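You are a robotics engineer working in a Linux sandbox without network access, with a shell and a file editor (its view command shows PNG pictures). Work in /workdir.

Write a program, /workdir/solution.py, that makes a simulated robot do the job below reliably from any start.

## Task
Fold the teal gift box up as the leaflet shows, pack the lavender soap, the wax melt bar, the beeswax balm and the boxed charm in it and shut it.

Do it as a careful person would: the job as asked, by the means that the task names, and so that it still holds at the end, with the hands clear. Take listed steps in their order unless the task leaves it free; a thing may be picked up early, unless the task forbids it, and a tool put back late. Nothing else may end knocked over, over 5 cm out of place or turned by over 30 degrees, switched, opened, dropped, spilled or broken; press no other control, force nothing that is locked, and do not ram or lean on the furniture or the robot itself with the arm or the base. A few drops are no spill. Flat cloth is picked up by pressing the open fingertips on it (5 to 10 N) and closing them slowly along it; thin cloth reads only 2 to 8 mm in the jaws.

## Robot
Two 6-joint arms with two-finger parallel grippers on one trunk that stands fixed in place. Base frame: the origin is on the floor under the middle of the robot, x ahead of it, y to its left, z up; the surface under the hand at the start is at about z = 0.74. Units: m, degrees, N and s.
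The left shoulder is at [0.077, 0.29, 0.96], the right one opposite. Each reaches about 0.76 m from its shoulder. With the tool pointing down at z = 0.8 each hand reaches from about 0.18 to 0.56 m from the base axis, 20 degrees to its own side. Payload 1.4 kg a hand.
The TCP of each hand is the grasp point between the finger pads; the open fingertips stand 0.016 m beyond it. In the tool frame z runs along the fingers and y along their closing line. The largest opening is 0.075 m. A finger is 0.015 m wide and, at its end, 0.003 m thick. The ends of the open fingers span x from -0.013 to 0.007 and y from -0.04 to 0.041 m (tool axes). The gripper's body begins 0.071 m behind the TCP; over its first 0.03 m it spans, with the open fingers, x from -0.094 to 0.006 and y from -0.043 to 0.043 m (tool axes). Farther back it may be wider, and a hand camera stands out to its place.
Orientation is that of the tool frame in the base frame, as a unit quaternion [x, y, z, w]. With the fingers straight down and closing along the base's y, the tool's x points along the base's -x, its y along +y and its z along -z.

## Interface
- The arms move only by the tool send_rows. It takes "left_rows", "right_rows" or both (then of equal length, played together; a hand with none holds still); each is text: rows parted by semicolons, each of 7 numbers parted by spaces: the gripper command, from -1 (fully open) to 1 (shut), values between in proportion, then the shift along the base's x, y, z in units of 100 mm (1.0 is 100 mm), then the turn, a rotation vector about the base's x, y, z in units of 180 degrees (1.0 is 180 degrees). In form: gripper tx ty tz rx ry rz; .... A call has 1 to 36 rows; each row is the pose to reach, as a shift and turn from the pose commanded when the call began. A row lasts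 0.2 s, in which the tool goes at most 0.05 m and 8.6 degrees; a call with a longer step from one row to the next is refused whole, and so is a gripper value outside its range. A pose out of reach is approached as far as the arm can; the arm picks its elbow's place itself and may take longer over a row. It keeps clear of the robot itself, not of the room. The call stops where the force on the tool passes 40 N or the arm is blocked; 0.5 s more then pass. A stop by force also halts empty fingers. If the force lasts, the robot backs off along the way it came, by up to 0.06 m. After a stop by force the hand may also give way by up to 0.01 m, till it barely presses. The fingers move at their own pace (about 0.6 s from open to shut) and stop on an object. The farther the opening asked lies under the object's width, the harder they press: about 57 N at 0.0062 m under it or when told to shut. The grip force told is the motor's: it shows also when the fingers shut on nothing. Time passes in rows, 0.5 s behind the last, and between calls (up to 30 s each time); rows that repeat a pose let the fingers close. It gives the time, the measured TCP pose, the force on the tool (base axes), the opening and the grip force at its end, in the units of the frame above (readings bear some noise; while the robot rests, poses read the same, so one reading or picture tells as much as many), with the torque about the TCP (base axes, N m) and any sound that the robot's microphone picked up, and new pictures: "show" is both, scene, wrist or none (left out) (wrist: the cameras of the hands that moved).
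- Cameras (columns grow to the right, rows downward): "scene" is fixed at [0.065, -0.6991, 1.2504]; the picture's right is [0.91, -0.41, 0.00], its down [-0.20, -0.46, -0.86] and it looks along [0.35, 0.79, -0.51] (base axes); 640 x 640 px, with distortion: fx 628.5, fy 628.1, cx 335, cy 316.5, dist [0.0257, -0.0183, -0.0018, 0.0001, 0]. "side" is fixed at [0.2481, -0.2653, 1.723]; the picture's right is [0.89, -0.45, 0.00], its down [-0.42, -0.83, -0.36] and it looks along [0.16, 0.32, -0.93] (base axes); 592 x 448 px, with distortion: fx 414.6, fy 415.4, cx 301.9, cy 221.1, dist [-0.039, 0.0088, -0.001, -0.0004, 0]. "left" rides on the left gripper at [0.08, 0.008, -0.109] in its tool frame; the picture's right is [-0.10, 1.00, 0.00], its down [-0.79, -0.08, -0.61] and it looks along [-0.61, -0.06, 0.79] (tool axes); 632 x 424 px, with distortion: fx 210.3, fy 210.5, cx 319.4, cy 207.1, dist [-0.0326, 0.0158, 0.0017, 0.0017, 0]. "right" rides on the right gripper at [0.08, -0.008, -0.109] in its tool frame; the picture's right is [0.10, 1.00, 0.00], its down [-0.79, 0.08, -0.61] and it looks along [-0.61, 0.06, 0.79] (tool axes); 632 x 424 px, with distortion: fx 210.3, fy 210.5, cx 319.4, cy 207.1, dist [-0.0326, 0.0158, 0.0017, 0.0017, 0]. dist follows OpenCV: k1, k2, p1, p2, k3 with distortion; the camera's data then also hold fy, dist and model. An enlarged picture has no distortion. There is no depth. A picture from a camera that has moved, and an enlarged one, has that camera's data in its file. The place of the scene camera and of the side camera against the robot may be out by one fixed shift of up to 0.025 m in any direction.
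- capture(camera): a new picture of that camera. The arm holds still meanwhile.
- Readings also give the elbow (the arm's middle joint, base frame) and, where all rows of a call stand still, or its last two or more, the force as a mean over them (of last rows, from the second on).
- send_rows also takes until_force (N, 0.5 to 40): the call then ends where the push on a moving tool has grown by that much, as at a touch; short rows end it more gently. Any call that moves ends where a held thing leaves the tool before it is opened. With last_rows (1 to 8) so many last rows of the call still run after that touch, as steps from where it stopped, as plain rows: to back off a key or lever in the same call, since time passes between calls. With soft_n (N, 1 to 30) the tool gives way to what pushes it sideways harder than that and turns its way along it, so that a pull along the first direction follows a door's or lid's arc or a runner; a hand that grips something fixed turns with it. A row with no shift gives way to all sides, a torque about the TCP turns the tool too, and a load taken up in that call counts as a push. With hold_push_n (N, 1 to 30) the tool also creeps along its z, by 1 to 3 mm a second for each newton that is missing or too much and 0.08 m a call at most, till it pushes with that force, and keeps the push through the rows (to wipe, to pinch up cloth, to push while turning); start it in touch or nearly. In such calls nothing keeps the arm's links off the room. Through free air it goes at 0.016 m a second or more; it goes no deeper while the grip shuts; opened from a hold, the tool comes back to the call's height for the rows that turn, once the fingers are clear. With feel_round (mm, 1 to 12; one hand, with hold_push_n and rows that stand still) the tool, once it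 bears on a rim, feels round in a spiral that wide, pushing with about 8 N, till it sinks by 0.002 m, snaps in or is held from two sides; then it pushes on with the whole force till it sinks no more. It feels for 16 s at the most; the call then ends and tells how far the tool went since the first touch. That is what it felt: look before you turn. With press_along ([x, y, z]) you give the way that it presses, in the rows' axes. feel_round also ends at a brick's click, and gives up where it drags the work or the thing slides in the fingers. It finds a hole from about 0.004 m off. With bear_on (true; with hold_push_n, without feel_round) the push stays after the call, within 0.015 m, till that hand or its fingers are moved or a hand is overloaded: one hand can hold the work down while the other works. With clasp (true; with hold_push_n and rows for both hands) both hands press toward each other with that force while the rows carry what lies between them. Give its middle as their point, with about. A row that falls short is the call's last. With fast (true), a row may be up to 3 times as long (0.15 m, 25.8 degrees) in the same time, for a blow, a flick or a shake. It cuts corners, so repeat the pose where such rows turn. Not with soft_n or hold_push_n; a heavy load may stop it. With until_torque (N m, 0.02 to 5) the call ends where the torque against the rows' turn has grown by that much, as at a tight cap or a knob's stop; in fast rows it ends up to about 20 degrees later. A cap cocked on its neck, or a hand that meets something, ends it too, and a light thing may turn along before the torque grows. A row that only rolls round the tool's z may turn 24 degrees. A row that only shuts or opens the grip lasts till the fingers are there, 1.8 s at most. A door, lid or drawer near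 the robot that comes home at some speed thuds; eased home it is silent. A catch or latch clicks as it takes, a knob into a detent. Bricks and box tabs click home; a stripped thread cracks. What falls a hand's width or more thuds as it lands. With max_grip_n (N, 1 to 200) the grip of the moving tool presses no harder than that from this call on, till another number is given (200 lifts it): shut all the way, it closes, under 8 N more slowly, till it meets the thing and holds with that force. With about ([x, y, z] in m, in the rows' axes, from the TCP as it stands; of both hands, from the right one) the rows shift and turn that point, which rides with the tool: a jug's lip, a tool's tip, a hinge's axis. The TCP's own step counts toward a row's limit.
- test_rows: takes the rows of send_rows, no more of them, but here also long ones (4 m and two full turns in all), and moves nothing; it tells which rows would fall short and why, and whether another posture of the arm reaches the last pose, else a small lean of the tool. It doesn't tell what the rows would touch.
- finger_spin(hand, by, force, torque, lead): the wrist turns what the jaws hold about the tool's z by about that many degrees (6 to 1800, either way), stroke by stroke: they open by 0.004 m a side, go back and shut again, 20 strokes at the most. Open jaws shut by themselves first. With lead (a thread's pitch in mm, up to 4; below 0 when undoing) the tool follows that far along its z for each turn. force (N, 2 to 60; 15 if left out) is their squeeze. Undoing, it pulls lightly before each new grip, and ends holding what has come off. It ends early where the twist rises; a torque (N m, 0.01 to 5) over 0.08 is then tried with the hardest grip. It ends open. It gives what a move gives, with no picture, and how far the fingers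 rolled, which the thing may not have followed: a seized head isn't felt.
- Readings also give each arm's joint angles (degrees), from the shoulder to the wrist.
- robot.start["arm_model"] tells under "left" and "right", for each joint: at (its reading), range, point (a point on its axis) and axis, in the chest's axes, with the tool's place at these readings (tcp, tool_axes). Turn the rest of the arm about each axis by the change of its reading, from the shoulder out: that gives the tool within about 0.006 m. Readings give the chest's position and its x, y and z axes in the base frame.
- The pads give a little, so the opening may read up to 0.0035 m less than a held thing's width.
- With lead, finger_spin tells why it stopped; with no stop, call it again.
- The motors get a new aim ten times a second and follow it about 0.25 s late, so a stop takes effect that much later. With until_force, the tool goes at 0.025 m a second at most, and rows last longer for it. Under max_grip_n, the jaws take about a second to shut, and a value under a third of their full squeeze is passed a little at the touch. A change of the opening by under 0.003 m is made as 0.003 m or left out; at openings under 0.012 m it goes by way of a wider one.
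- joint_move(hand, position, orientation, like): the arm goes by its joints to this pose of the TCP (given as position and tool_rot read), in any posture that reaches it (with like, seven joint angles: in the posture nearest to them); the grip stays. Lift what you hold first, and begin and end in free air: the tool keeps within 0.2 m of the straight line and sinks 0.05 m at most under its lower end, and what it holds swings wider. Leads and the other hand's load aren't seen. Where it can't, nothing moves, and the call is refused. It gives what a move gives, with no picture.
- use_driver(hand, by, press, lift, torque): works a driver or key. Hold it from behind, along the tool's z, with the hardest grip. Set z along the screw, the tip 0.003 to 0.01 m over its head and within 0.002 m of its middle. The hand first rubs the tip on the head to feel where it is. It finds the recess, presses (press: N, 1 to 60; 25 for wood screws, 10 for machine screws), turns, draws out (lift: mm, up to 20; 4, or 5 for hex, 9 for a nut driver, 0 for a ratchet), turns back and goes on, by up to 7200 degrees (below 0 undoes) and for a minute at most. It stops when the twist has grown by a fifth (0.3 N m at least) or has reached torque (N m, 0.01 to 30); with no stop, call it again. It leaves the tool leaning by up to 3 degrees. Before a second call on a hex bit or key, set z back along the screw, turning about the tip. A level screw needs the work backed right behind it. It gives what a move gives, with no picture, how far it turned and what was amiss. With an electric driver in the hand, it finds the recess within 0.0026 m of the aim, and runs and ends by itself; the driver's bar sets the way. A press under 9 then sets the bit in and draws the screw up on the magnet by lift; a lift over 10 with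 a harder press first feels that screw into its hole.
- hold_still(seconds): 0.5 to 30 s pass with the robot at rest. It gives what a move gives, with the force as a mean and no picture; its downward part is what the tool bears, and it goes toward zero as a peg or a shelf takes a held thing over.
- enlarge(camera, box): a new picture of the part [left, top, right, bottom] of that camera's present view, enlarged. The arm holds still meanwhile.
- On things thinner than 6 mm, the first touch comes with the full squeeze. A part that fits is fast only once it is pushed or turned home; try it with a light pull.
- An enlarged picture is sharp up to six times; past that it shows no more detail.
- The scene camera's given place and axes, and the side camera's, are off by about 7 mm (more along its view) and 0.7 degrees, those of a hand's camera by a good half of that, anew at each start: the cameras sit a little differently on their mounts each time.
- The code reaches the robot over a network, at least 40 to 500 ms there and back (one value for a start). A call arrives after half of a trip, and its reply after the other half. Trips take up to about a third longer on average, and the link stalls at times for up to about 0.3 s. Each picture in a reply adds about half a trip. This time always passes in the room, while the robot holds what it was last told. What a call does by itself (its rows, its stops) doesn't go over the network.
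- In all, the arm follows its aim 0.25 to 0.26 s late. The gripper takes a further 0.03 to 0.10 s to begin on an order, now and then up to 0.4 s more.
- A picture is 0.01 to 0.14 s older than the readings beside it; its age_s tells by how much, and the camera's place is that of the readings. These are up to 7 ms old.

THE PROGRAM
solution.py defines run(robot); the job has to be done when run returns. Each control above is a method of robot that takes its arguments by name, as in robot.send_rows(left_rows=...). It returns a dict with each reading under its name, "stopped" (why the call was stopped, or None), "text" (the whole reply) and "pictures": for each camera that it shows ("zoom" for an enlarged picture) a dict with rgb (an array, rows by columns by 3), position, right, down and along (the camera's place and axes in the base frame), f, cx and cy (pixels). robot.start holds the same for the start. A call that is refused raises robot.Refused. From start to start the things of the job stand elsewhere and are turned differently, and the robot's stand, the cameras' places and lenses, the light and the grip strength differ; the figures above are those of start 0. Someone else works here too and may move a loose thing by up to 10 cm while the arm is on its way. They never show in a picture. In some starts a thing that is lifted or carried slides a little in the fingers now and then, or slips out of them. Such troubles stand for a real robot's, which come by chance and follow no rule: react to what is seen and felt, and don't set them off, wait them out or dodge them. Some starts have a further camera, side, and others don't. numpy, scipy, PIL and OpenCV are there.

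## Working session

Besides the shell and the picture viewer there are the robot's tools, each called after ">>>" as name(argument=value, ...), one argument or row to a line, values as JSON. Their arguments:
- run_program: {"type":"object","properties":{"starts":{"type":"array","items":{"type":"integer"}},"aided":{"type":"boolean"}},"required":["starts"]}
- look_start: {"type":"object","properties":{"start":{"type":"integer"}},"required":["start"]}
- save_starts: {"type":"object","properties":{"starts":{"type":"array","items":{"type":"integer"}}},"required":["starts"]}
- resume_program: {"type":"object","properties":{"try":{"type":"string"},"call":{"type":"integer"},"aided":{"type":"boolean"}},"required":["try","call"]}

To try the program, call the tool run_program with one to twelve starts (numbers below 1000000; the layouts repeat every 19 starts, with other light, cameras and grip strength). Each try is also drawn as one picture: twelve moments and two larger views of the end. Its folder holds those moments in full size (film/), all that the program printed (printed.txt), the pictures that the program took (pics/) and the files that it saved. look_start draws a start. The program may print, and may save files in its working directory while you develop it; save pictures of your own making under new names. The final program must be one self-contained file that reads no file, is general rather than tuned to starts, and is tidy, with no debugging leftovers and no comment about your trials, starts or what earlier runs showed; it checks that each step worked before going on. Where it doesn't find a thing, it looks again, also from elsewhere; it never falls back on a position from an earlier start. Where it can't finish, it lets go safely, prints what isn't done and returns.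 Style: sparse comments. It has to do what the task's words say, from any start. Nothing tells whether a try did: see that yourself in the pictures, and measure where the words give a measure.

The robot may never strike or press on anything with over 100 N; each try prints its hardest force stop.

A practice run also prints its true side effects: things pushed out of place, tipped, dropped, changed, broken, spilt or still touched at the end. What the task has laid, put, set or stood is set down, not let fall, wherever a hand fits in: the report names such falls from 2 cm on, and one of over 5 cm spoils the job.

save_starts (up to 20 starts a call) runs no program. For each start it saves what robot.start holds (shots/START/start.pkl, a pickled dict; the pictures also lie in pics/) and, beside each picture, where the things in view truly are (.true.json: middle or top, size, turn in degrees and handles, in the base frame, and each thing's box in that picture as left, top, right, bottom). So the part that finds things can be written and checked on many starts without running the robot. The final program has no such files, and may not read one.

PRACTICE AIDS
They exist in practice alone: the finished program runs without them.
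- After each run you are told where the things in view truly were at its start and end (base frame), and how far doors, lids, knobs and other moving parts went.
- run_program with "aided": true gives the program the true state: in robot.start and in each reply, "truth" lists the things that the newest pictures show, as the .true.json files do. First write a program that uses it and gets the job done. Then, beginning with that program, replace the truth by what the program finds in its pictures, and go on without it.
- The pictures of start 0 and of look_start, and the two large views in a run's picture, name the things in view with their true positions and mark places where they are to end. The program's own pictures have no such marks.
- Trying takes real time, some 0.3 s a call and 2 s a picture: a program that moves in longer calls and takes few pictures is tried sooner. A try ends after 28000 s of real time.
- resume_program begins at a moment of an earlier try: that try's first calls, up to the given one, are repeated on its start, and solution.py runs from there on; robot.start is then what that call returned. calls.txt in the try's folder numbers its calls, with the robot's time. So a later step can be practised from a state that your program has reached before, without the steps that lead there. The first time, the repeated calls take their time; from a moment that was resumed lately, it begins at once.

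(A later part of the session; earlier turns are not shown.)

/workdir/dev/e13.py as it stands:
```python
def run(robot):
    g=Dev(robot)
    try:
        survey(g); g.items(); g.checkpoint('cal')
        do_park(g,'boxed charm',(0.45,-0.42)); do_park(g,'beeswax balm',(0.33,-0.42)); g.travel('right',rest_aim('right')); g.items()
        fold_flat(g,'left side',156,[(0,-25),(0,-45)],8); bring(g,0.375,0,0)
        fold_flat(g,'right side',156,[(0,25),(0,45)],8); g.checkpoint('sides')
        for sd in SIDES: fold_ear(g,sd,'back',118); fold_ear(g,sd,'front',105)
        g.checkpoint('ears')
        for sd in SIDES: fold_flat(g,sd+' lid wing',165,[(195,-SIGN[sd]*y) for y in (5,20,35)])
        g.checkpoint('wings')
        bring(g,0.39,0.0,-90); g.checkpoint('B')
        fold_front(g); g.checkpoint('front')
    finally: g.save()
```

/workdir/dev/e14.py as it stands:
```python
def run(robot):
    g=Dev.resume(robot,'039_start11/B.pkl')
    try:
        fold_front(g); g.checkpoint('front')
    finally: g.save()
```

```bash
cd /workdir/dev; ls -la; wc -l p*.py x_dev.py e13.py e14.py; cat bx.sh; cat p1_geom.py p2_arm.py p3_body.py
```

```text
total 788
drwxr-xr-x 2 agent agent   4096 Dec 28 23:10 .
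drwxr-xr-x 7 agent agent   4096 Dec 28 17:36 ..
-rw-r--r-- 1 agent agent    810 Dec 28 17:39 a1.py
-rw-r--r-- 1 agent agent   1379 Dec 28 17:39 a2.py
-rw-r--r-- 1 agent agent   1374 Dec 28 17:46 a3.py
-rw-r--r-- 1 agent agent   2097 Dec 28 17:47 a4.py
-rw-r--r-- 1 agent agent    640 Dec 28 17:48 a5.py
-rw-r--r-- 1 agent agent    812 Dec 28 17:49 a6.py
-rw-r--r-- 1 agent agent   3349 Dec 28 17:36 base0.py
-rw-r--r-- 1 agent agent    311 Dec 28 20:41 bx.sh
-rw-r--r-- 1 agent agent   2147 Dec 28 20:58 c1.py
-rw-r--r-- 1 agent agent    564 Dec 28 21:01 c2.py
-rw-r--r-- 1 agent agent   1840 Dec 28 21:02 c3.py
-rw-r--r-- 1 agent agent 472089 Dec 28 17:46 cal.pkl
-rw-r--r-- 1 agent agent    993 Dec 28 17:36 e1.py
-rw-r--r-- 1 agent agent    829 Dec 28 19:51 e10.py
-rw-r--r-- 1 agent agent    747 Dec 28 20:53 e11.py
-rw-r--r-- 1 agent agent    362 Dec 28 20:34 e12.py
-rw-r--r-- 1 agent agent    732 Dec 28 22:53 e13.py
-rw-r--r-- 1 agent agent    136 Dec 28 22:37 e14.py
-rw-r--r-- 1 agent agent    630 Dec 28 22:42 e15.py
-rw-r--r-- 1 agent agent   1529 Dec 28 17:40 e2.py
-rw-r--r-- 1 agent agent   1612 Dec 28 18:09 e3.py
-rw-r--r-- 1 agent agent   1392 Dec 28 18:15 e4.py
-rw-r--r-- 1 agent agent   1457 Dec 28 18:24 e5.py
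-rw-r--r-- 1 agent agent   1211 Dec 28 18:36 e6.py
-rw-r--r-- 1 agent agent    463 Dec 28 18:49 e7.py
-rw-r--r-- 1 agent agent   1312 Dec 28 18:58 e8.py
-rw-r--r-- 1 agent agent    641 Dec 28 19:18 e9.py
-rw-r--r-- 1 agent agent   1671 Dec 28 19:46 fake.py
-rw-r--r-- 1 agent agent   1105 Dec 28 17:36 geo0.py
-rw-r--r-- 1 agent agent    804 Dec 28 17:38 geo1.py
-rw-r--r-- 1 agent agent    817 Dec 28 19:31 h1.py
-rw-r--r-- 1 agent agent   1243 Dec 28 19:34 h2.py
-rw-r--r-- 1 agent agent   1329 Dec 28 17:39 kin0.py
-rw-r--r-- 1 agent agent    501 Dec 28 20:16 lg.py
-rw-r--r-- 1 agent agent    793 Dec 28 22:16 m.py
-rw-r--r-- 1 agent agent   4659 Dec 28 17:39 model0.py
-rw-r--r-- 1 agent agent    678 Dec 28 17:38 mont.py
-rw-r--r-- 1 agent agent   2345 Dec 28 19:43 old_twist.py
-rw-r--r-- 1 agent agent   1468 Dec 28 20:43 p1_geom.py
-rw-r--r-- 1 agent agent   5257 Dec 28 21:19 p2_arm.py
-rw-r--r-- 1 agent agent   1448 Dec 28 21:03 p3_body.py
-rw-r--r-- 1 agent agent   3838 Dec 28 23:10 p4_box.py
-rw-r--r-- 1 agent agent   9499 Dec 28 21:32 p5_rig.py
-rw-r--r-- 1 agent agent  17613 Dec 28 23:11 p6_see.py
-rw-r--r-- 1 agent agent  17760 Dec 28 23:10 p7_fold.py
-rw-r--r-- 1 agent agent   5084 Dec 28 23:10 p9_job.py
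-rw-r--r-- 1 agent agent    781 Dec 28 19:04 r1.py
-rw-r--r-- 1 agent agent   1296 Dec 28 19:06 r2.py
-rw-r--r-- 1 agent agent    558 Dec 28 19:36 t1.py
-rw-r--r-- 1 agent agent   1564 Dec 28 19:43 t2.py
-rw-r--r-- 1 agent agent   1048 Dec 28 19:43 t3.py
-rw-r--r-- 1 agent agent    387 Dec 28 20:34 t4.py
-rw-r--r-- 1 agent agent   1991 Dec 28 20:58 v0.py
-rw-r--r-- 1 agent agent    694 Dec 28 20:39 v1.py
-rw-r--r-- 1 agent agent   1199 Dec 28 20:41 v2.py
-rw-r--r-- 1 agent agent    498 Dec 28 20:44 v3.py
-rw-r--r-- 1 agent agent    524 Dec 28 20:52 v4.py
-rw-r--r-- 1 agent agent    335 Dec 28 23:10 v5.py
-rw-r--r-- 1 agent agent    424 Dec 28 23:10 v6.py
-rw-r--r-- 1 agent agent   4824 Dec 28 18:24 x_cal.py
-rw-r--r-- 1 agent agent   5069 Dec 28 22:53 x_dev.py
-rw-r--r-- 1 agent agent   5409 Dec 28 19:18 x_fold.py
-rw-r--r-- 1 agent agent   6498 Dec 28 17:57 x_rig.py
   81 p1_geom.py
  119 p2_arm.py
   32 p3_body.py
   82 p4_box.py
  210 p5_rig.py
  337 p6_see.py
  398 p7_fold.py
  118 p9_job.py
   61 x_dev.py
   14 e13.py
    5 e14.py
 1457 total
cd /workdir; python3 - "$1" <<'P'
import sys,os
parts=[open('dev/%s.py'%f).read() for f in ('p1_geom','p2_arm','p3_body','p4_box','p5_rig','p6_see','p7_fold','p8_items','p9_job','x_dev',sys.argv[1]) if os.path.exists('dev/%s.py'%f)]
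s='\n'.join(parts); compile(s,'s','exec'); open('solution.py','w').write(s)
P
import copy
import heapq
import itertools
from collections import namedtuple

import cv2
import numpy as np
from scipy.spatial.transform import Rotation

SIDES = ('left', 'right')
SIGN = {'left': 1, 'right': -1}
TABLE = 0.74
CARD = 0.0028
MM = 0.001


def turn(vector):
    return cv2.Rodrigues(np.asarray(vector, float))[0]


def turn_vector(R):
    return Rotation.from_matrix(R).as_rotvec()


def frame(p=(0, 0, 0), R=None):
    T = np.eye(4)
    T[:3, 3] = p
    if R is not None:
        T[:3, :3] = R
    return T


def rx(deg):
    return turn([np.radians(deg), 0, 0])


def ry(deg):
    return turn([0, np.radians(deg), 0])


def rz(deg):
    return turn([0, 0, np.radians(deg)])


def about(point, R):
    return frame(point - R @ point, R)


def carry(T, points):
    return np.asarray(points, float) @ T[:3, :3].T + T[:3, 3]


def invert(T):
    return frame(-T[:3, :3].T @ T[:3, 3], T[:3, :3].T)


def gap(A, B):
    """The shift and turn, in base axes, that lead from pose A to pose B."""
    return np.r_[B[:3, 3] - A[:3, 3], turn_vector(B[:3, :3] @ A[:3, :3].T)]


def nudged(T, step):
    return frame(T[:3, 3] + step[:3], turn(step[3:]) @ T[:3, :3])


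def squared(R):
    u, _, vt = np.linalg.svd(R)
    return u @ vt


def unit(v):
    v = np.asarray(v, float)
    return v / (np.linalg.norm(v, axis=-1, keepdims=True) + 1e-12)


def wrap(angle, period=360):
    return (angle + period / 2) % period - period / 2


DOWN = np.diag([-1.0, 1.0, -1.0])


DOWN = np.diag([-1.0, 1.0, -1.0])


def camera_pose(picture):
    return frame(picture['position'], squared(np.stack([picture['right'], picture['down'], picture['along']], 1)))


class Arm:
    """Kinematics of one arm. Its true pose differs from the readings by joint offsets and a shift."""
    FRICTION = np.radians([0.3, 1.15, 0.75, 0.6, 0.6, 0.6])
    STIFFNESS = np.array([80.0, 80.0, 80.0, 10.0, 10.0, 10.0])
    JOINTS = [0, 1, 3, 4, 5, 6]

    def __init__(self, side, start):
        model = start['arm_model'][side]
        chest = np.round(start['chest position'], 3)
        self.side = side
        self.at = np.radians(model['at'])[self.JOINTS]
        self.limits = np.radians(model['range'])[self.JOINTS]
        self.points = np.array(model['point'])[self.JOINTS] + chest
        self.axes = unit(np.array(model['axis'])[self.JOINTS])
        self.home = frame(np.array(model['tcp']) + chest, squared(np.array(model['tool_axes']).T))
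        self.offset, self.local, self.shift = np.zeros(6), np.zeros(6), np.zeros(3)
        self.read(start)
        self.width = self.opening
        self.slacken()
        self.told_mount = invert(self.fk(self.q)) @ camera_pose(start['pictures'][side])
        self.mount = self.told_mount.copy()

    def chain(self, q):
        R, t = np.eye(3), np.zeros(3)
        points, axes = np.empty((6, 3)), np.empty((6, 3))
        for j, (p, a) in enumerate(zip(self.points, self.axes)):
            points[j], axes[j] = R @ p + t, R @ a
            R = R @ turn(a * (q[j] - self.at[j]))
            t = points[j] - R @ p
        return frame(t, R) @ self.home, points, axes

    def fk(self, q):
        return self.chain(q)[0]

    def jacobian(self, q):
        T, points, axes = self.chain(q)
        return T, np.vstack([np.cross(axes, T[:3, 3] - points).T, axes.T])

    def ik(self, target, q):
        q = q.copy()
        for _ in range(40):
            T, J = self.jacobian(q)
            error = gap(T, target)
            if np.abs(error).max() < 2e-5:
                return q
            step = np.linalg.solve(J.T @ J + 1e-5 * np.eye(6), J.T @ error)
            q += step * min(1.0, 0.4 / np.abs(step).max())
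        return None

    def read(self, reply):
        q = np.radians(reply[self.side + '_joint angles'])[self.JOINTS]
        T, J = self.jacobian(q)
        J = J[:3]
        self.q = q + J.T @ np.linalg.solve(J @ J.T + 0.04 * np.eye(3), reply[self.side + '_position'] - T[:3, 3])
        self.opening = reply[self.side + '_opening']
        self.force = np.array(reply[self.side + '_wrist_force'])

    def read_camera(self, picture):
        q = self.ik(camera_pose(picture) @ invert(self.told_mount), self.q)
        self.q = self.q if q is None else q

    def pose(self, q=None):
        return frame(self.shift) @ self.fk((self.q if q is None else q) + self.offset + self.local)

    def solve(self, target, seed):
        """The joint readings at which the tool truly is at the target, or None."""
        slack = self.offset + self.local
        q = self.ik(frame(-self.shift) @ target, seed + slack)
        return q - slack if q is not None and self.margin(q - slack) > 0 else None

    def margin(self, q):
        """Degrees left to the joint limits, or to the stretch of the elbow at which the readings lose track."""
        bend = q[2] - np.radians(14.5)
        longer = self.shift[:2] @ [np.cos(q[0]), -SIGN[self.side] * np.sin(q[0])] / 0.5186
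        true_bend = 2 * np.arccos(np.clip(np.cos(bend / 2) + longer, -1, 1))
        elbow = min(min(bend, true_bend) - np.radians(12), 4 * (np.radians(15) - abs(bend - true_bend)))
        return np.degrees(min((q - self.limits[:, 0]).min(), (self.limits[:, 1] - q).min(), elbow)) - 2

    def seed(self, target):
        reach = heading(target[:3, 3] - self.points[0])
        roll = wrap(heading(-target[:3, 0]) - reach)
        return np.radians([-SIGN[self.side] * reach, 50, 70, 45, 90, SIGN[self.side] * np.clip(roll, -110, 110)])

    def slacken(self):
        self.goal, self.order, self.sent = self.q.copy(), self.q.copy(), self.fk(self.q)
        self.drag, self.push = np.zeros(6), np.zeros(3)
        self.adrift = False

    def aim(self):
        return Aim(self.pose(self.goal), self.width, self.push)

    def head_for(self, q, opening, force):
        """The joint order that brings the readings to q against friction and the force."""
        self.drag = np.clip(self.drag + (q - self.goal) / np.radians(0.15), -1, 1)
        self.goal, self.width, self.push = q, opening, force
        return self.pushing(q, force) + self.drag * self.FRICTION, opening

    def pushing(self, q, force):
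        return q + self.jacobian(q)[1][:3].T @ force / self.STIFFNESS

    def give(self, way):
        """Metres that the tool yields for each newton along this way."""
        return ((way @ self.jacobian(self.q)[1][:3]) ** 2 / self.STIFFNESS).sum()

    def rows(self, steps):
        start, rows = self.sent, []
        for self.order, opening in steps:
            self.sent = self.fk(self.order)
            d = gap(start, self.sent)
            rows.append([np.clip(1 - 2 * opening / OPEN, -1, 1), *d[:3] * 10, *d[3:] / np.pi])
        return ';'.join(' '.join(f'{x:.5f}' for x in row) for row in rows)

# Balls (x, y, z, radius) that cover a hand and one of its fingers, in tool axes.
SHELL = MM * np.array([
    [-20, 24, -88, 24], [-20, -24, -88, 24], [-66, 24, -88, 24], [-66, -24, -88, 24], [-85, 0, -110, 18],
    [-44, 0, -120, 33], [-44, 0, -155, 33], [-44, 0, -190, 33], [87, 0, -118, 25], [50, 0, -125, 14],
    [15, 0, -130, 14]])
FINGER = MM * np.array([
    [-2, 2, 9, 7], [-6, 4, -10, 12], [-12, 6, -34, 17], [-8, 9, -60, 16], [-40, 9, -56, 17], [-75, 9, -66, 16]])


def body(arm, q, opening, as_read=False):
    """Balls that cover the forearm and hand; the fingers' come last."""
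    T, p, axes = arm.chain(q if as_read else q + arm.offset + arm.local)
    finger = FINGER + [0, opening / 2, 0, 0]
    hand = np.vstack([SHELL, finger, finger * [1, -1, 1, 1]])
    hand[:, :3] = carry(T, hand[:, :3])
    out = unit((p[4] - p[5]) @ axes[4] * axes[4])
    forearm = [[*(p[2] + (p[3] - p[2]) * s), 0.045] for s in (0, 0.25, 0.5, 0.75, 1)]
    balls = np.vstack([forearm, [*(p[4] + 0.022 * out), 0.04], [*(p[3] + 0.04 * out), 0.035], hand])
    return balls if as_read else balls + [*arm.shift, 0]


def apart(a, b):
    return (np.linalg.norm(a[:, None, :3] - b[None, :, :3], axis=2) - a[:, 3:] - b[:, 3]).min(initial=1.0)


def off_trunk(balls):
    return (np.hypot(np.maximum(balls[:, 0] - 0.17, 0), np.maximum(balls[:, 2] - 0.868, 0)) - balls[:, 3]).min()


def off_table(balls):
    return (balls[:, 2] - balls[:, 3]).min() - TABLE
```

```bash
cd /workdir/dev; cat p4_box.py p5_rig.py
```

```text
X, Y, Z = np.eye(3)


def mirrored(outline):
    return [(x, -y) for x, y in outline[::-1]]


def whole(half):
    return half + mirrored(half)


def blank_panels():
    """Name: parent, a point on the crease, outward direction, outline, holes; in mm, x toward the lid."""
    slot = [(-72.7, 32), (-72.7, 69), (-68, 69), (-68, 32)]
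    panels = {
        'base': (None, (0, 0), X, whole([(76.5, 91.5), (-76.5, 91.5)]), slot, mirrored(slot)),
        'front wall': ('base', (-76.5, 0), -X, whole([(-76.5, 93.5), (-123, 93.5)])),
        'wall top': ('front wall', (-121.6, 0), -X, whole([(-121.6, 89.5), (-128.5, 89.5)])),
        'inner wall': ('wall top', (-128.5, 0), -X,
                       whole([(-128.5, 89), (-173, 86.7), (-173, 68), (-176, 66.5), (-176, 34.5), (-173, 33)])),
        'back wall': ('base', (76.5, 0), X, whole([(123.5, 92.5), (76.5, 92.5)])),
        'lid': ('back wall', (121.5, 0), X, whole([(268, 88.3), (121.5, 88.3)])),
        'lid flap': ('lid', (264.5, 0), X, whole([(305, 71), (264.5, 83.5)]))}
    paired = {
        'side': ('base', (0, 91.5), Y, [(74.5, 91.5), (74.5, 137.3), (-74.5, 137.3), (-74.5, 91.5)]),
        'front ear': ('side', (-73.2, 91.5), -X,
                      [(-73.2, 95.5), (-73.2, 135.5), (-112.5, 135.5), (-133, 125.5), (-133, 95.5)]),
        'back ear': ('side', (73.2, 91.5), X, [(127, 95.5), (127, 125.5), (107, 135.5), (73.2, 135.5), (73.2, 95.5)]),
        'lid wing': ('lid', (195, 87), Y, [(260.5, 87), (247, 125), (171, 125), (155.5, 117), (143, 108.5),
                                           (135.5, 101), (131, 94), (130, 87)])}
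    for side, sign in SIGN.items():
        for name, (parent, (x, y), out, outline) in paired.items():
            panels[f'{side} {name}'] = (f'{side} side' if parent == 'side' else parent, (x, y * sign),
                                        out * [1, sign, 1], outline if sign > 0 else mirrored(outline))
    return panels


class Panel:
    def __init__(self, parent, crease, out, *contours):
        self.parent, self.out, self.axis = parent, out, np.cross(out, Z)
        self.crease = np.r_[MM * np.array(crease), CARD / 2]
        self.contours = [np.c_[MM * np.array(contour), np.full(len(contour), CARD / 2)] for contour in contours]
        outline = self.contours[0]
        self.length = ((outline - self.crease) @ out).max()
        self.rim = np.vstack([np.linspace(a, b, 2 + int(np.linalg.norm(b - a) / 0.012))[1:]
                              for a, b in zip(outline, np.roll(outline, -1, 0))])
        self.stencil = np.zeros((640, 1280), np.uint8)
        cv2.fillPoly(self.stencil, [np.int32(np.round(2 * np.array(contour) + [640, 320])) for contour in contours], 1)

    def covers(self, points):
        cells = np.clip(np.round(points[:, :2] * 2000 + [640, 320]), 0, [1279, 639]).astype(int)
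        return self.stencil[cells[:, 1], cells[:, 0]] > 0


PANELS = {name: Panel(*spec) for name, spec in blank_panels().items()}


class Box:
    def __init__(self, pose, angles=None):
        self.pose = pose
        self.angles = dict.fromkeys(PANELS, 0.0) | (angles or {})

    def bent(self, angles):
        return Box(self.pose, self.angles | angles)

    def frames(self):
        frames = {None: self.pose}
        for name, panel in PANELS.items():
            frames[name] = frames[panel.parent] @ about(panel.crease, turn(panel.axis * np.radians(self.angles[name])))
        return frames

    def balls(self, without=()):
        frames = self.frames()
        points = np.vstack([carry(frames[name], panel.rim) for name, panel in PANELS.items() if name not in without])
        return np.c_[points, np.full(len(points), CARD / 2)]

    def at(self, x, y, z=0):
        return carry(self.pose, MM * np.array([x, y, z]))

    def way(self, direction):
        return self.pose[:3, :3] @ direction

OPEN = 0.075
Aim = namedtuple('Aim', 'pose opening force')


class Trouble(Exception):
    pass


def other(hand):
    return SIDES[hand == 'left']


def heading(v):
    return np.degrees(np.arctan2(v[1], v[0]))


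def attitude(yaw, lean=(0, 0, 0)):
    """Fingers down with their wide edge toward yaw; then the hand leans over by the vector lean (degrees)."""
    return turn(np.radians(np.cross(Z, lean))) @ rz(yaw) @ DOWN


def fingertip(R, opening, finger):
    """The lowest point of a rounded fingertip, in tool axes."""
    down = unit([-R[2, 0], 0, max(-R[2, 2], 0.2)])
    return np.array([0.0005 + 0.003 * np.clip(down[0] / 0.14, -1, 1), finger * (opening / 2 + 0.0005), 0.0135]) \
        + 0.0025 * down


def tip_at(point, R, opening=0.0, finger=0, force=(0, 0, 0)):
    return Aim(frame(point - R @ fingertip(R, opening, finger), R), opening, np.array(force, float))


def tip_of(aim, finger=0):
    return carry(aim.pose, fingertip(aim.pose[:3, :3], aim.opening, finger))


def tool_at(pose, opening=OPEN, force=(0, 0, 0)):
    return Aim(pose, opening, np.array(force, float))


class Rig:
    """Moves the two arms, with feed-forward for their friction and for the push that is asked for."""

    def __init__(self, robot):
        self.robot = robot
        self.arms = {hand: Arm(hand, robot.start) for hand in SIDES}
        self.box = None
        self.clutter = {}

    def call(self, name, **arguments):
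        reply = getattr(self.robot, name)(**arguments)
        if 'left_position' in reply:
            for arm in self.arms.values():
                arm.read(reply)
        return reply

    def send(self, steps, **options):
        """Plays, for each hand, a list of (joint order, opening)."""
        rows = {hand: [] for hand in steps}
        last = {hand: self.arms[hand].order for hand in steps}
        for step in zip(*steps.values()):
            gaps = [gap(self.arms[hand].fk(last[hand]), self.arms[hand].fk(q)) for hand, (q, _) in zip(steps, step)]
            parts = 1 + int(max(max(np.linalg.norm(d[:3]) / 0.045, np.linalg.norm(d[3:]) / 0.14) for d in gaps))
            for hand, (q, opening) in zip(steps, step):
                rows[hand] += [(between, opening) for between in np.linspace(last[hand], q, parts + 1)[1:]]
                last[hand] = q
        for first in range(0, len(next(iter(rows.values()))), 36):
            texts = {hand + '_rows': self.arms[hand].rows(rows[hand][first:first + 36]) for hand in rows}
            reply = self.call('send_rows', **texts, **options)
            if reply['stopped']:
                for arm in self.arms.values():
                    arm.slacken()
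                raise Trouble(reply['stopped'])
            for hand in rows:
                self.arms[hand].adrift |= f'{hand} hand out of reach' in reply['text']
            if any(self.arms[hand].adrift for hand in rows):
                raise Trouble('a hand fell short')

    def resync(self, hand):
        """Rows are relative, so after one that fell short the command is set afresh."""
        arm = self.arms[hand]
        like = np.insert(np.degrees(arm.order), 2, 0.0)
        self.call('joint_move', hand=hand, position=arm.sent[:3, 3].tolist(),
                  orientation=Rotation.from_matrix(arm.sent[:3, :3]).as_quat().tolist(), like=like.tolist())
        arm.adrift = False

    def move(self, paths, step=0.03, hold=0):
        """Takes each hand in straight lines through its aims."""
        last = {hand: self.arms[hand].aim() for hand in paths}
        fine = {hand: [] for hand in paths}
        for aims in zip(*paths.values()):
            gaps = [gap(last[hand].pose, aim.pose) for hand, aim in zip(paths, aims)]
            parts = max(max(np.linalg.norm(d[:3]) / step, np.linalg.norm(d[3:]) / 0.1,
                            np.linalg.norm(aim.force - last[hand].force) / 3 - 0.99, 0.1)
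                        for hand, d, aim in zip(paths, gaps, aims))
            for hand, d, aim in zip(paths, gaps, aims):
                a, last[hand] = last[hand], aim
                fine[hand] += [Aim(nudged(a.pose, d * s), a.opening + s * (aim.opening - a.opening),
                                   a.force + s * (aim.force - a.force))
                               for s in np.linspace(0, 1, 1 + int(np.ceil(parts)))[1:]]
        joints = {hand: self.joints(hand, fine[hand], self.arms[hand].goal) for hand in paths}
        if None in joints.values():
            raise Trouble('a hand cannot reach there')
        steps = {hand: [self.arms[hand].head_for(q, aim.opening, aim.force) for q, aim in zip(joints[hand], fine[hand])]
                 for hand in paths}
        self.send({hand: rows + rows[-1:] * hold for hand, rows in steps.items()})

    def settle(self, hand, tries=2):
        """Trims away what friction leaves between the goal and the readings."""
        arm = self.arms[hand]
        for _ in range(tries):
            error = gap(arm.fk(arm.q), arm.fk(arm.goal))
            if np.linalg.norm(error[:3]) < 0.0008 and np.linalg.norm(error[3:]) < 0.02:
                return
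            way = np.clip((arm.goal - arm.q) / np.radians(0.12), -1, 1)
            over = np.clip((arm.order - arm.q) * way, 0.8 * arm.FRICTION, 1.8 * arm.FRICTION)
            order = np.where(np.abs(way) < 1, arm.order + (arm.goal - arm.q) / 2, arm.goal + way * over)
            arm.drag = np.clip((order - arm.goal) / arm.FRICTION, -1, 1)
            self.send({hand: [(order, arm.width)] * 3})

    def grip(self, hand, opening, squeeze=None):
        arm = self.arms[hand]
        arm.width = opening
        self.send({hand: [(arm.order, opening)]}, **({'max_grip_n': squeeze} if squeeze else {}))

    def rise(self, hand, height):
        """Eases off where the hand is, then lifts it."""
        arm = self.arms[hand]
        here = arm.pose()
        for back in (0, 0.5, 1):
            above = frame(height * (Z + back * unit((arm.points[0] - here[:3, 3]) * [1, 1, 0]))) @ here
            if self.joints(hand, [tool_at(above)], arm.q):
                break
        self.move({hand: [tool_at(pose, arm.width) for pose in (here, above)]}, hold=2)

    def tip(self, hand, finger=0):
        return tip_of(tool_at(self.arms[hand].pose(), self.arms[hand].opening), finger)

    def obstacles(self, box=None):
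        box = box or self.box
        return np.vstack([np.empty((0, 4)), *self.clutter.values()] + ([box.balls()] if box else []))

    def room(self, hand, q, opening, obstacles):
        balls, as_read = (body(self.arms[hand], q, opening, k) for k in (False, True))
        return min(off_trunk(balls), off_trunk(as_read), off_table(balls), apart(balls, obstacles))

    def joints(self, hand, aims, q=None):
        """Joint readings along these aims, or None if one is out of reach."""
        arm, found = self.arms[hand], []
        for aim in aims:
            q = arm.solve(aim.pose, arm.seed(aim.pose) if q is None else q)
            if q is None:
                return None
            found.append(q)
        return found

    def travel(self, hand, aim, hold=0):
        """Goes to the aim through free air, round the box and the other arm."""
        arm, partner = self.arms[hand], self.arms[other(hand)]
        arm.local = np.zeros(6)
        ends = self.joints(hand, [aim])
        if ends is None:
            raise Trouble(f'the {hand} hand cannot reach there')
        if arm.adrift:
            self.resync(hand)
        start, end = arm.goal, ends[0]
        obstacles = np.vstack([self.obstacles()] + [body(partner, partner.q, partner.opening),
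                                                    body(partner, partner.order, partner.opening, True)])
        opening = max(arm.opening, aim.opening)
        need = min(0.025, *(self.room(hand, q, opening, obstacles) - 0.002 for q in (start, end)))

        def free(a, b):
            between = np.linspace(a, b, 3 + int(np.abs(b - a).max() / 0.06))[1:-1]
            return all(self.room(hand, q, opening, obstacles) > need for q in between)

        def lifted(q, shift):
            pose = arm.pose(q)
            return arm.solve(frame(pose[:3, 3] + shift, pose[:3, :3]), q)

        out = Y * SIGN[hand]
        shifts = [0.04 * Z, 0.09 * Z, 0.06 * (Z + out), 0.1 * Z + 0.14 * out, 0.14 * Z - 0.05 * X, 0.05 * (Z + X)]
        stops = [q for q in (lifted(q, shift) for q in (start, end) for shift in shifts) if q is not None]
        stops += self.joints(hand, [rest_aim(hand)])
        route = shortest([start, end] + stops, free)
        if route is None:
            raise Trouble(f'the {hand} hand finds no way')
        rows = [arm.head_for(q, aim.opening, np.zeros(3)) for a, b in zip(route, route[1:])
                for q in np.linspace(a, b, 2 + int(np.abs(b - a).max() / 0.13))[1:]]
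        self.send({hand: rows + rows[-1:] * hold})


def rest_aim(hand):
    return tool_at(frame([0.33, 0.3 * SIGN[hand], 0.93], DOWN))


def shortest(stops, free):
    """The shortest chain of free joint moves from stops[0] to stops[1]."""
    queue, done = [(0.0, [0])], set()
    while queue:
        cost, chain = heapq.heappop(queue)
        here = chain[-1]
        if here in done or len(chain) > 1 and not free(stops[chain[-2]], stops[here]):
            continue
        if here == 1:
            return [stops[k] for k in chain]
        done.add(here)
        for k in set(range(len(stops))) - done:
            heapq.heappush(queue, (cost + np.abs(stops[k] - stops[here]).max() + 0.05, chain + [k]))
    return None
```

```bash
cd /workdir/dev; cat p7_fold.py
```

```text
Plan = namedtuple('Plan', 'score hand stroke balls ordered', defaults=(None, None, None, None))
SET = 0.56


def level(v):
    return unit(v * [1, 1, 0])


def ramp(x, xs, ys):
    return float(np.interp(x, xs, ys))


def rated(rig, hand, stroke, obstacles):
    """Scores a stroke by its nearness to joint limits and obstacles; 1 is comfortable."""
    arm, aims = rig.arms[hand], stroke.keys()
    joints = rig.joints(hand, aims)
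    if joints is None:
        return Plan(-9)
    # The robot keeps its commands, not just its arms, clear of itself; a push is commanded well past the touch.
    orders = [arm.pushing(q, aim.force) for q, aim in zip(joints, aims)]
    balls = np.array([body(arm, q, aim.opening) for q, aim in zip(joints, aims)])
    ordered = np.array([body(arm, q, aim.opening, True) for q, aim in zip(orders, aims)])
    solid = np.vstack(balls[:, :-2 * len(FINGER)])
    room = min(off_trunk(np.vstack(balls)), off_trunk(np.vstack(ordered)), off_table(solid), apart(solid, obstacles))
    room = min([room] + [apart(balls[k], obstacles) + 0.006 for k in getattr(stroke, 'UNTOUCHED', ())])
    score = min(1, min(map(arm.margin, joints)) / 12, 0.3 + min(map(arm.margin, orders)) / 8, 0.4 + room / 0.025)
    return Plan(score - stroke.cost, hand, stroke, balls, ordered)


def best(plans, what):
    plan = max(plans, key=lambda plan: plan.score, default=Plan(-9))
    if plan.score < -0.3:
        raise Trouble(f'no hand can {what}')
    return plan


class Pin:
    """Shut fingers that hold the card down."""

    def __init__(self, spot, R, weight, cost):
        self.spot, self.R, self.weight, self.cost = spot, R, weight, cost

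    def aim(self, height, weight=0.0):
        return tip_at(self.spot + Z * height, self.R, force=-weight * Z)

    def keys(self):
        return [self.aim(0.06), self.aim(0, self.weight)]


def plan_pin(rig, work, spots, weight, box):
    hand, plans = other(work.hand), []
    standing = rig.obstacles(box)
    standing = standing[standing[:, 2] + standing[:, 3] > TABLE + 0.01]
    for rank, spot in enumerate(spots):
        reach = (spot - rig.arms[hand].points[0]) * [1, 1, 0]
        away, force = level(spot - work.balls[1, -1, :3]), bearable(rig.arms[hand], spot, weight)
        for yaw, lean, pitch in itertools.product((0, -45, 45, -90, 90), (10, 20, 30), (-10, 0, 10, 20)):
            R = attitude(heading(reach) + yaw, lean * away - pitch * unit(reach))
            pin = Pin(spot, R, force, 0.05 * rank + abs(yaw) / 1000 + (1 + R[2, 2]) * 1.5)
            plan = rated(rig, hand, pin, standing)
            if plan.score > -0.3:
                ordered = apart(plan.ordered[1], np.vstack(work.ordered))
                room = min(ordered / 0.025, apart(plan.balls[1], np.vstack(work.balls)) / 0.03,
                           0.5 + apart(np.vstack(plan.balls), standing) / 0.015)
                plans.append(plan._replace(score=min(plan.score, room - pin.cost)))
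    return best(plans, 'hold the card down')


def make_way(rig, plan):
    hand = other(plan.hand)
    arm = rig.arms[hand]
    if apart(body(arm, arm.q, arm.opening), np.vstack([*plan.balls, *plan.ordered])) < 0.025:
        rig.travel(hand, rest_aim(hand))


def press(rig, plan):
    pin = plan.stroke
    make_way(rig, plan)
    rig.travel(plan.hand, pin.aim(0.06))
    rig.move({plan.hand: [pin.aim(0.008)]})
    rig.move({plan.hand: [pin.aim(0), pin.aim(0, pin.weight)]}, step=0.008)


def let_up(rig, plan):
    rig.move({plan.hand: [plan.stroke.aim(0), plan.stroke.aim(0.06)]}, step=0.02)


class Fold:
    """A stroke across a crease that lies on the table; finger is the one on the outside."""
    ALONG = 0, -0.02, 0.02

    def __init__(self, box, name, top, along, finger, pitch):
        panel = PANELS[name]
        self.recipe = name, top, along, finger, pitch
        self.out, self.axis = box.way(panel.out), box.way(panel.axis)
        self.crease = carry(box.pose, panel.crease) + along * self.axis
        self.length = panel.length
        self.top, self.finger, self.pitch = top, finger, pitch
        self.cost = abs(along) * 3 + abs(pitch - 8) / 300

    def attitude(self, lean):
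        z = -turn(self.axis * np.radians(-lean)) @ Z
        y = self.finger * np.cross(self.axis, z)
        return np.stack([np.cross(y, z), y, z], 1) @ ry(-self.pitch)

    def radial(self, angle):
        return turn(self.axis * np.radians(angle)) @ self.out

    def way(self, angle):
        return self.radial(angle + 90)


def plan_fold(rig, kind, name, top):
    obstacles = rig.obstacles()
    return best([rated(rig, hand, kind(rig.box, name, top, along, finger, pitch), obstacles)
                 for hand in SIDES for finger in (-1, 1) for along in kind.ALONG
                 for pitch in (-5, 8, 15, 22, 29, 35)], 'fold the ' + name)


def bearable(arm, spot, weight):
    """The push, up to this weight, that the arm's shoulder can give at that spot."""
    return min(weight, 10 / np.linalg.norm((spot - arm.points[0])[:2]))


class Pry(Fold):
    """The inner finger pins the card, the outer one grips the cut edge, and the hand rolls the panel off the table."""
    INSIDE = 0.013

    def aim(self, roll, slack=0.01, up=0.0, weight=0.0, inward=0.0):
        point = self.crease - self.INSIDE * self.out + (CARD / 2 + up) * Z
        return tip_at(point, self.attitude(2.7 - roll), self.length + self.INSIDE + slack, -self.finger,
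                      -weight * Z - inward * self.out)

    def rolled(self, roll, weight):
        return self.aim(roll, -0.003, 0, weight, weight * ramp(roll, [0, 20], [0.22, 0.26]))._replace(opening=0.0)

    def keys(self):
        return [self.aim(0, up=0.05), self.aim(0, weight=25), self.rolled(self.top, 25), self.aim(self.top / 2, up=0.05)]


def lift_edge(rig, hand, pry):
    arm = rig.arms[hand]
    weight = bearable(arm, pry.crease, 28)
    rig.move({hand: [pry.aim(0, up=0.008)]})
    rig.settle(hand)
    rig.move({hand: [pry.aim(0), pry.aim(0, weight=weight), pry.aim(0, 0.003, weight=weight)]}, step=0.005)
    try:
        rig.grip(hand, 0.0, weight / 2)
        rig.move({hand: [pry.rolled(0, weight)]})
        rig.grip(hand, 0.0, 0.85 * weight)
        for rolls in np.array_split(np.arange(2, pry.top + 1, 2), 2):
            rig.move({hand: [pry.rolled(roll, weight) for roll in rolls]})
            rig.say('  rolled', arm.opening)
            if arm.opening < pry.length - 0.006:
                return False
        rig.call('hold_still', seconds=2)
        rig.move({hand: [pry.rolled(pry.top / 2, weight)]})
        return True
    finally:
        arm.width = max(arm.opening, pry.length) + 0.012
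        rig.rise(hand, 0.05)


class Flip(Fold):
    """The outer finger hooks under a lifted edge and turns the panel over its crease."""
    OPENING = 0.03
    DEPTH = 0.008

    @property
    def radius(self):
        return self.length - self.DEPTH

    def place(self, out, up, force=(0, 0, 0), lean=15):
        point = self.crease + self.out * out + Z * (up - CARD / 2)
        return tip_at(point, self.attitude(lean), self.OPENING, self.finger, force)

    def aim(self, angle, force=0.0, back=0.0):
        lean = ramp(angle, [25, 60], [18, 30])
        point = self.length * self.radial(angle) - self.DEPTH * self.radial(max(angle, 90 - lean))
        push = self.way(angle) - ramp(angle, [10, 30, 60], [1.2, 0.7, 0.15]) * self.radial(angle)
        push *= force * ramp(angle, [15, 30, 50, 75], [1, 1.35, 1.35, 1])
        return self.place(point @ self.out + back, max(point[2] + CARD / 2, 0.001), push, lean)

    def keys(self):
        return [self.place(self.length + 0.01, 0.06), self.aim(10, back=0.012), self.aim(40, 7), self.aim(90, 6),
                self.aim(self.top, 8), self.place(0.035, 0.07, lean=30)]


def sweep(rig, hand, stroke, start, force, most):
    """Leads a fold on in short steps, pushing harder where the fingertip trails; gives the angle reached."""
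    goal = angle = start
    for _ in range(14):
        last, goal = goal, min(max(angle + 22, goal), stroke.top)
        rig.move({hand: [stroke.aim(a, force) for a in np.linspace(last, goal, 4)[1:]]}, step=0.02)
        trail, way = tip_of(stroke.aim(goal), stroke.finger) - rig.tip(hand, stroke.finger), stroke.way(goal)
        lag = trail @ way
        rig.say('  sweep', round(goal), round(force, 1), np.round([lag, trail @ np.cross(way, stroke.axis)], 4) * 1000)
        if np.linalg.norm(trail - max(lag, 0) * way) > 0.022:
            return None
        angle = goal - np.degrees(lag / stroke.radius)
        if goal == stroke.top and lag < 0.0015:
            break
        force = float(np.clip(force + 0.7 * lag / rig.arms[hand].give(way), 0, most))
    return angle


def turn_over(rig, hand, flip, angle, seconds):
    """Hooks the finger under the lifted edge, overfolds the panel and lets it spring back."""
    rig.move({hand: [flip.aim(angle, back=0.012), flip.aim(angle), flip.aim(angle + 2, 3)]}, step=0.008)
    if sweep(rig, hand, flip, angle + 2, 5, 12) is None:
        rig.rise(hand, 0.05)
        return
    rig.call('hold_still', seconds=seconds)
    rig.move({hand: [flip.aim(flip.top - 20, 2)] + [flip.aim(a) for a in np.arange(flip.top - 40, 55, -20)]
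              + [flip.place(0.035, 0.045, lean=30), flip.place(0.035, 0.07, lean=30)]}, step=0.02, hold=2)


def astride(frames, name, place, finger, lean):
    """The tool pose with a standing panel between the fingertips, leaning in the panel's plane."""
    y = finger * frames[name][:3, 2]
    z = turn(np.radians(np.cross(Z, lean))) @ -Z
    z = unit(z - y * (z @ y))
    return frame(carry(frames[name], place) - 0.016 * z, np.stack([np.cross(y, z), y, z], 1))


def toward_shoulder(rig, hand, point):
    return level(rig.arms[hand].points[0] - point)


class Roll(Fold):
    """The inner finger leads the front up, over the ears and down inside, while the outer one backs the wall."""
    ALONG = 0,
    SPAN = 0.032

    def place(self, inward, up, lean, opening=0.0, force=(0, 0, 0)):
        point = self.crease - inward * self.out + (up - CARD / 2) * Z
        return tip_at(point, self.attitude(lean), opening, -self.finger, force)

    def lead(self, angle):
        """Leads the inner wall, which bends before the rest as it rises, to this angle from the table."""
        wall = ramp(angle, [0, 15, 100, 115], [0, 3, 85, 89])
        point = 0.047 * self.radial(wall) + ramp(angle, [10, 70], [0.039, 0.034]) * self.radial(angle)
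        push = ramp(angle, [95, 130], [3, 7]) * self.way(angle + ramp(angle, [110, 150], [0, 15]))
        return self.place(-point @ self.out, point[2] + 0.001, ramp(angle, [55, 115], [40, 22]),
                          ramp(angle, [70, 150], [0, 0.036]), push)

    def plunge(self, up, weight):
        return self.place(self.SPAN - 0.002, up, ramp(up, [0.015, 0.04], [0, 18]), self.SPAN,
                          weight * (0.3 * self.out - Z))

    def clamp(self, opening, up=0.01):
        return tip_at(self.crease - 0.0035 * self.out + up * Z, self.attitude(0), opening)

    def keys(self):
        return [self.place(-0.11, 0.06, 20), self.place(-0.11, 0, 40), *map(self.lead, (10, 60, 110, 150, 180)),
                self.plunge(0.04, 10), self.plunge(0.015, 10), self.clamp(0.03, 0.07)]


def roll_over(rig, hand, roll):
    where = lambda: carry(invert(rig.box.pose), rig.tip(hand, -roll.finger)) * 1000
    rig.move({hand: [roll.place(-0.11, 0.001, 40), roll.place(-0.09, 0.001, 40)]}, step=0.008)
    for angles in (range(10, 111, 10), (120, 130, 140), (150, 165, 180)):
        rig.move({hand: [roll.lead(a) for a in angles]}, step=0.008)
        rig.note(angles[-1], where(), cam='scene')
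    for up in (0.042, 0.032, 0.022, 0.012):
        rig.move({hand: [roll.plunge(up, 10)]}, step=0.005)
        rig.note(up, where(), rig.arms[hand].force, cam='scene')
    rig.checkpoint('plunged')
    rig.move({hand: [roll.clamp(0.014)]}, step=0.004)
    rig.note('clamp', where(), rig.arms[hand].opening)
    for squeeze in (15, 25, 35):
        rig.grip(hand, 0.0, squeeze)
        rig.note('squeezed', squeeze, where(), rig.arms[hand].opening)
    rig.grip(hand, 0.03)
    rig.move({hand: [roll.clamp(0.03, 0.07)]})
    rig.note('free')


class Tuck:
    """Shut fingertips swing an ear inward round its upright crease, pushing low down at first."""
    UNTOUCHED = 1,

    def __init__(self, box, name, top, skew, pitch):
        panel = PANELS[name]
        self.recipe = name, top, skew, pitch
        self.flat, self.out = box.way(panel.out), box.way(PANELS[panel.parent].out)
        self.axis = np.cross(self.out, self.flat)
        self.crease = carry(box.pose, panel.crease * [1, 1, 0]) + 0.001 * self.out
        self.top, self.finger, self.radius, self.start = top, 0, 0.036, box.angles[name] - 26
        self.yaw = heading(turn(self.axis * np.radians(skew)) @ self.flat)
        self.leans = [self.lean(angle, slack, pitch) for angle, slack in ((15, -0.2), (top, 0.4))]
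        self.cost = sum(np.linalg.norm(lean) for lean in self.leans) / 150

    def way(self, angle):
        return turn(self.axis * np.radians(angle + 90)) @ self.flat

    def lean(self, angle, slack, pitch):
        """The least lean at which the tip, not the finger's flank, meets the ear."""
        way = self.way(angle)
        for more in range(0, 60, 4):
            lean = pitch - more * way
            flanks = np.array([(x, y, -1) for x in (0, -0.8) for y in (-0.2, 0.2)]) @ attitude(self.yaw, lean).T
            if (flanks @ way / flanks[:, 2]).max() < slack:
                break
        return lean

    def aim(self, angle, force=0.0, up=0.0):
        s = ramp(angle, [25, self.top - 10], [0, 1])
        point = self.crease + self.way(angle - 90) * ramp(angle, [20, 70], [0.044, 0.036])
        return tip_at(point + Z * (up + ramp(angle, [25, 75], [0.013, 0.028])),
                      attitude(self.yaw, (1 - s) * self.leans[0] + s * self.leans[1]), force=force * self.way(angle))

    def keys(self):
        return [self.aim(self.start, up=0.05), self.aim(self.start), self.aim(40, 2.5), self.aim(80, 2.5),
                self.aim(self.top + 15, 3), self.aim(40, up=0.045)]


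def plan_tuck(rig, box, name, top, hands=SIDES):
    obstacles, spot = rig.obstacles(box), carry(box.pose, PANELS[name].crease)
    return best([rated(rig, hand, Tuck(box, name, top, skew, pitch * toward_shoulder(rig, hand, spot)), obstacles)
                 for hand in hands for skew in range(-120, 50, 15) for pitch in (-10, 0, 12, 24)],
                'fold the ' + name)


def swing_in(rig, hand, tuck, seconds):
    rig.move({hand: tuck.keys()[:2]})
    rig.move({hand: [tuck.aim(a, ramp(a - tuck.start, [18, 48], [0, 2.5])) for a in np.linspace(tuck.start, 80, 9)]},
             step=0.012)
    sweep(rig, hand, tuck, 80, 2, 6)
    rig.call('hold_still', seconds=seconds)
    rig.move({hand: [tuck.aim(a) for a in np.linspace(tuck.top, 40, 5)[1:]] + [tuck.aim(40, up=0.045)]}, step=0.02, hold=2)


class Haul:
    """A standing side wall serves as the handle by which the box slides over the table."""
    OPENING = 0.03

    def __init__(self, boxes, name, along, finger, lean):
        panel = PANELS[name]
        self.place = panel.crease + along * X + 0.02 * panel.out
        self.boxes, self.name, self.finger, self.lean = boxes, name, finger, lean
        self.cost = np.linalg.norm(lean) / 150 + abs(along - 0.025) * 2

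    def aim(self, box, opening=0.0, up=0.0, weight=0.0):
        pose = astride(box.frames(), self.name, self.place, self.finger, self.lean)
        return tool_at(frame(up * Z) @ pose, opening, -weight * Z)

    def keys(self):
        return [self.aim(self.boxes[0], self.OPENING, 0.05)] + [self.aim(box) for box in self.boxes[::2]] \
            + [self.aim(self.boxes[-1], self.OPENING, 0.05)]


def slide_path(box, pose, share):
    """Places of the box on its way to the pose, kept from swinging out beyond either end."""
    swing = wrap(heading(pose[:3, 0]) - heading(box.pose[:3, 0]))
    limit = max(box.balls()[:, 0].max(), Box(pose, box.angles).balls()[:, 0].max())
    boxes = []
    for s in np.linspace(0, share, 2 * int(abs(swing * share) / 25) + 3):
        here = frame(box.pose[:3, 3] + s * (pose[:3, 3] - box.pose[:3, 3]), rz(s * swing) @ box.pose[:3, :3])
        here[0, 3] -= max(0, Box(here, box.angles).balls()[:, 0].max() - limit)
        boxes.append(Box(here, box.angles))
    return boxes


def plan_haul(rig, box, pose, hands=SIDES):
    walls = [f'{side} side' for side in SIDES if box.angles[f'{side} side'] > 55]
    plans = []
    for share in (1, 0.7, 0.4):
        boxes = slide_path(box, pose, share)
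        for hand, name, along, finger, lean in itertools.product(hands, walls, (0.025, -0.01), (-1, 1), (0, 15, 30)):
            haul = Haul(boxes, name, along, finger, lean * toward_shoulder(rig, hand, box.pose[:3, 3]))
            haul.cost += (1 - share) * 0.4 + 0.3 * (share < 1)
            plans.append(rated(rig, hand, haul, np.empty((0, 4))))
    return best(plans, 'move the box')


def take_wall(rig, hand, haul):
    rig.travel(other(hand), rest_aim(other(hand)))
    rig.travel(hand, haul.aim(rig.box, haul.OPENING, 0.05), hold=2)
    rig.look(hand)
    rig.move({hand: [haul.aim(rig.box, haul.OPENING, 0.05), haul.aim(rig.box, haul.OPENING)]}, step=0.02)
    rig.grip(hand, 0.0, 25)
    rig.say('  grip', rig.arms[hand].opening)


def leave_wall(rig, hand, haul):
    rig.grip(hand, haul.OPENING)
    rig.move({hand: [haul.aim(rig.box, haul.OPENING, 0.05)]}, step=0.02, hold=2)
    rig.disturb(0.01)


def drag(rig, hand, haul):
    take_wall(rig, hand, haul)
    rig.move({hand: [haul.aim(box) for box in haul.boxes[1:]]}, step=0.02, hold=2)
    rig.box = haul.boxes[-1]
    leave_wall(rig, hand, haul)
    rig.look(hand)
```

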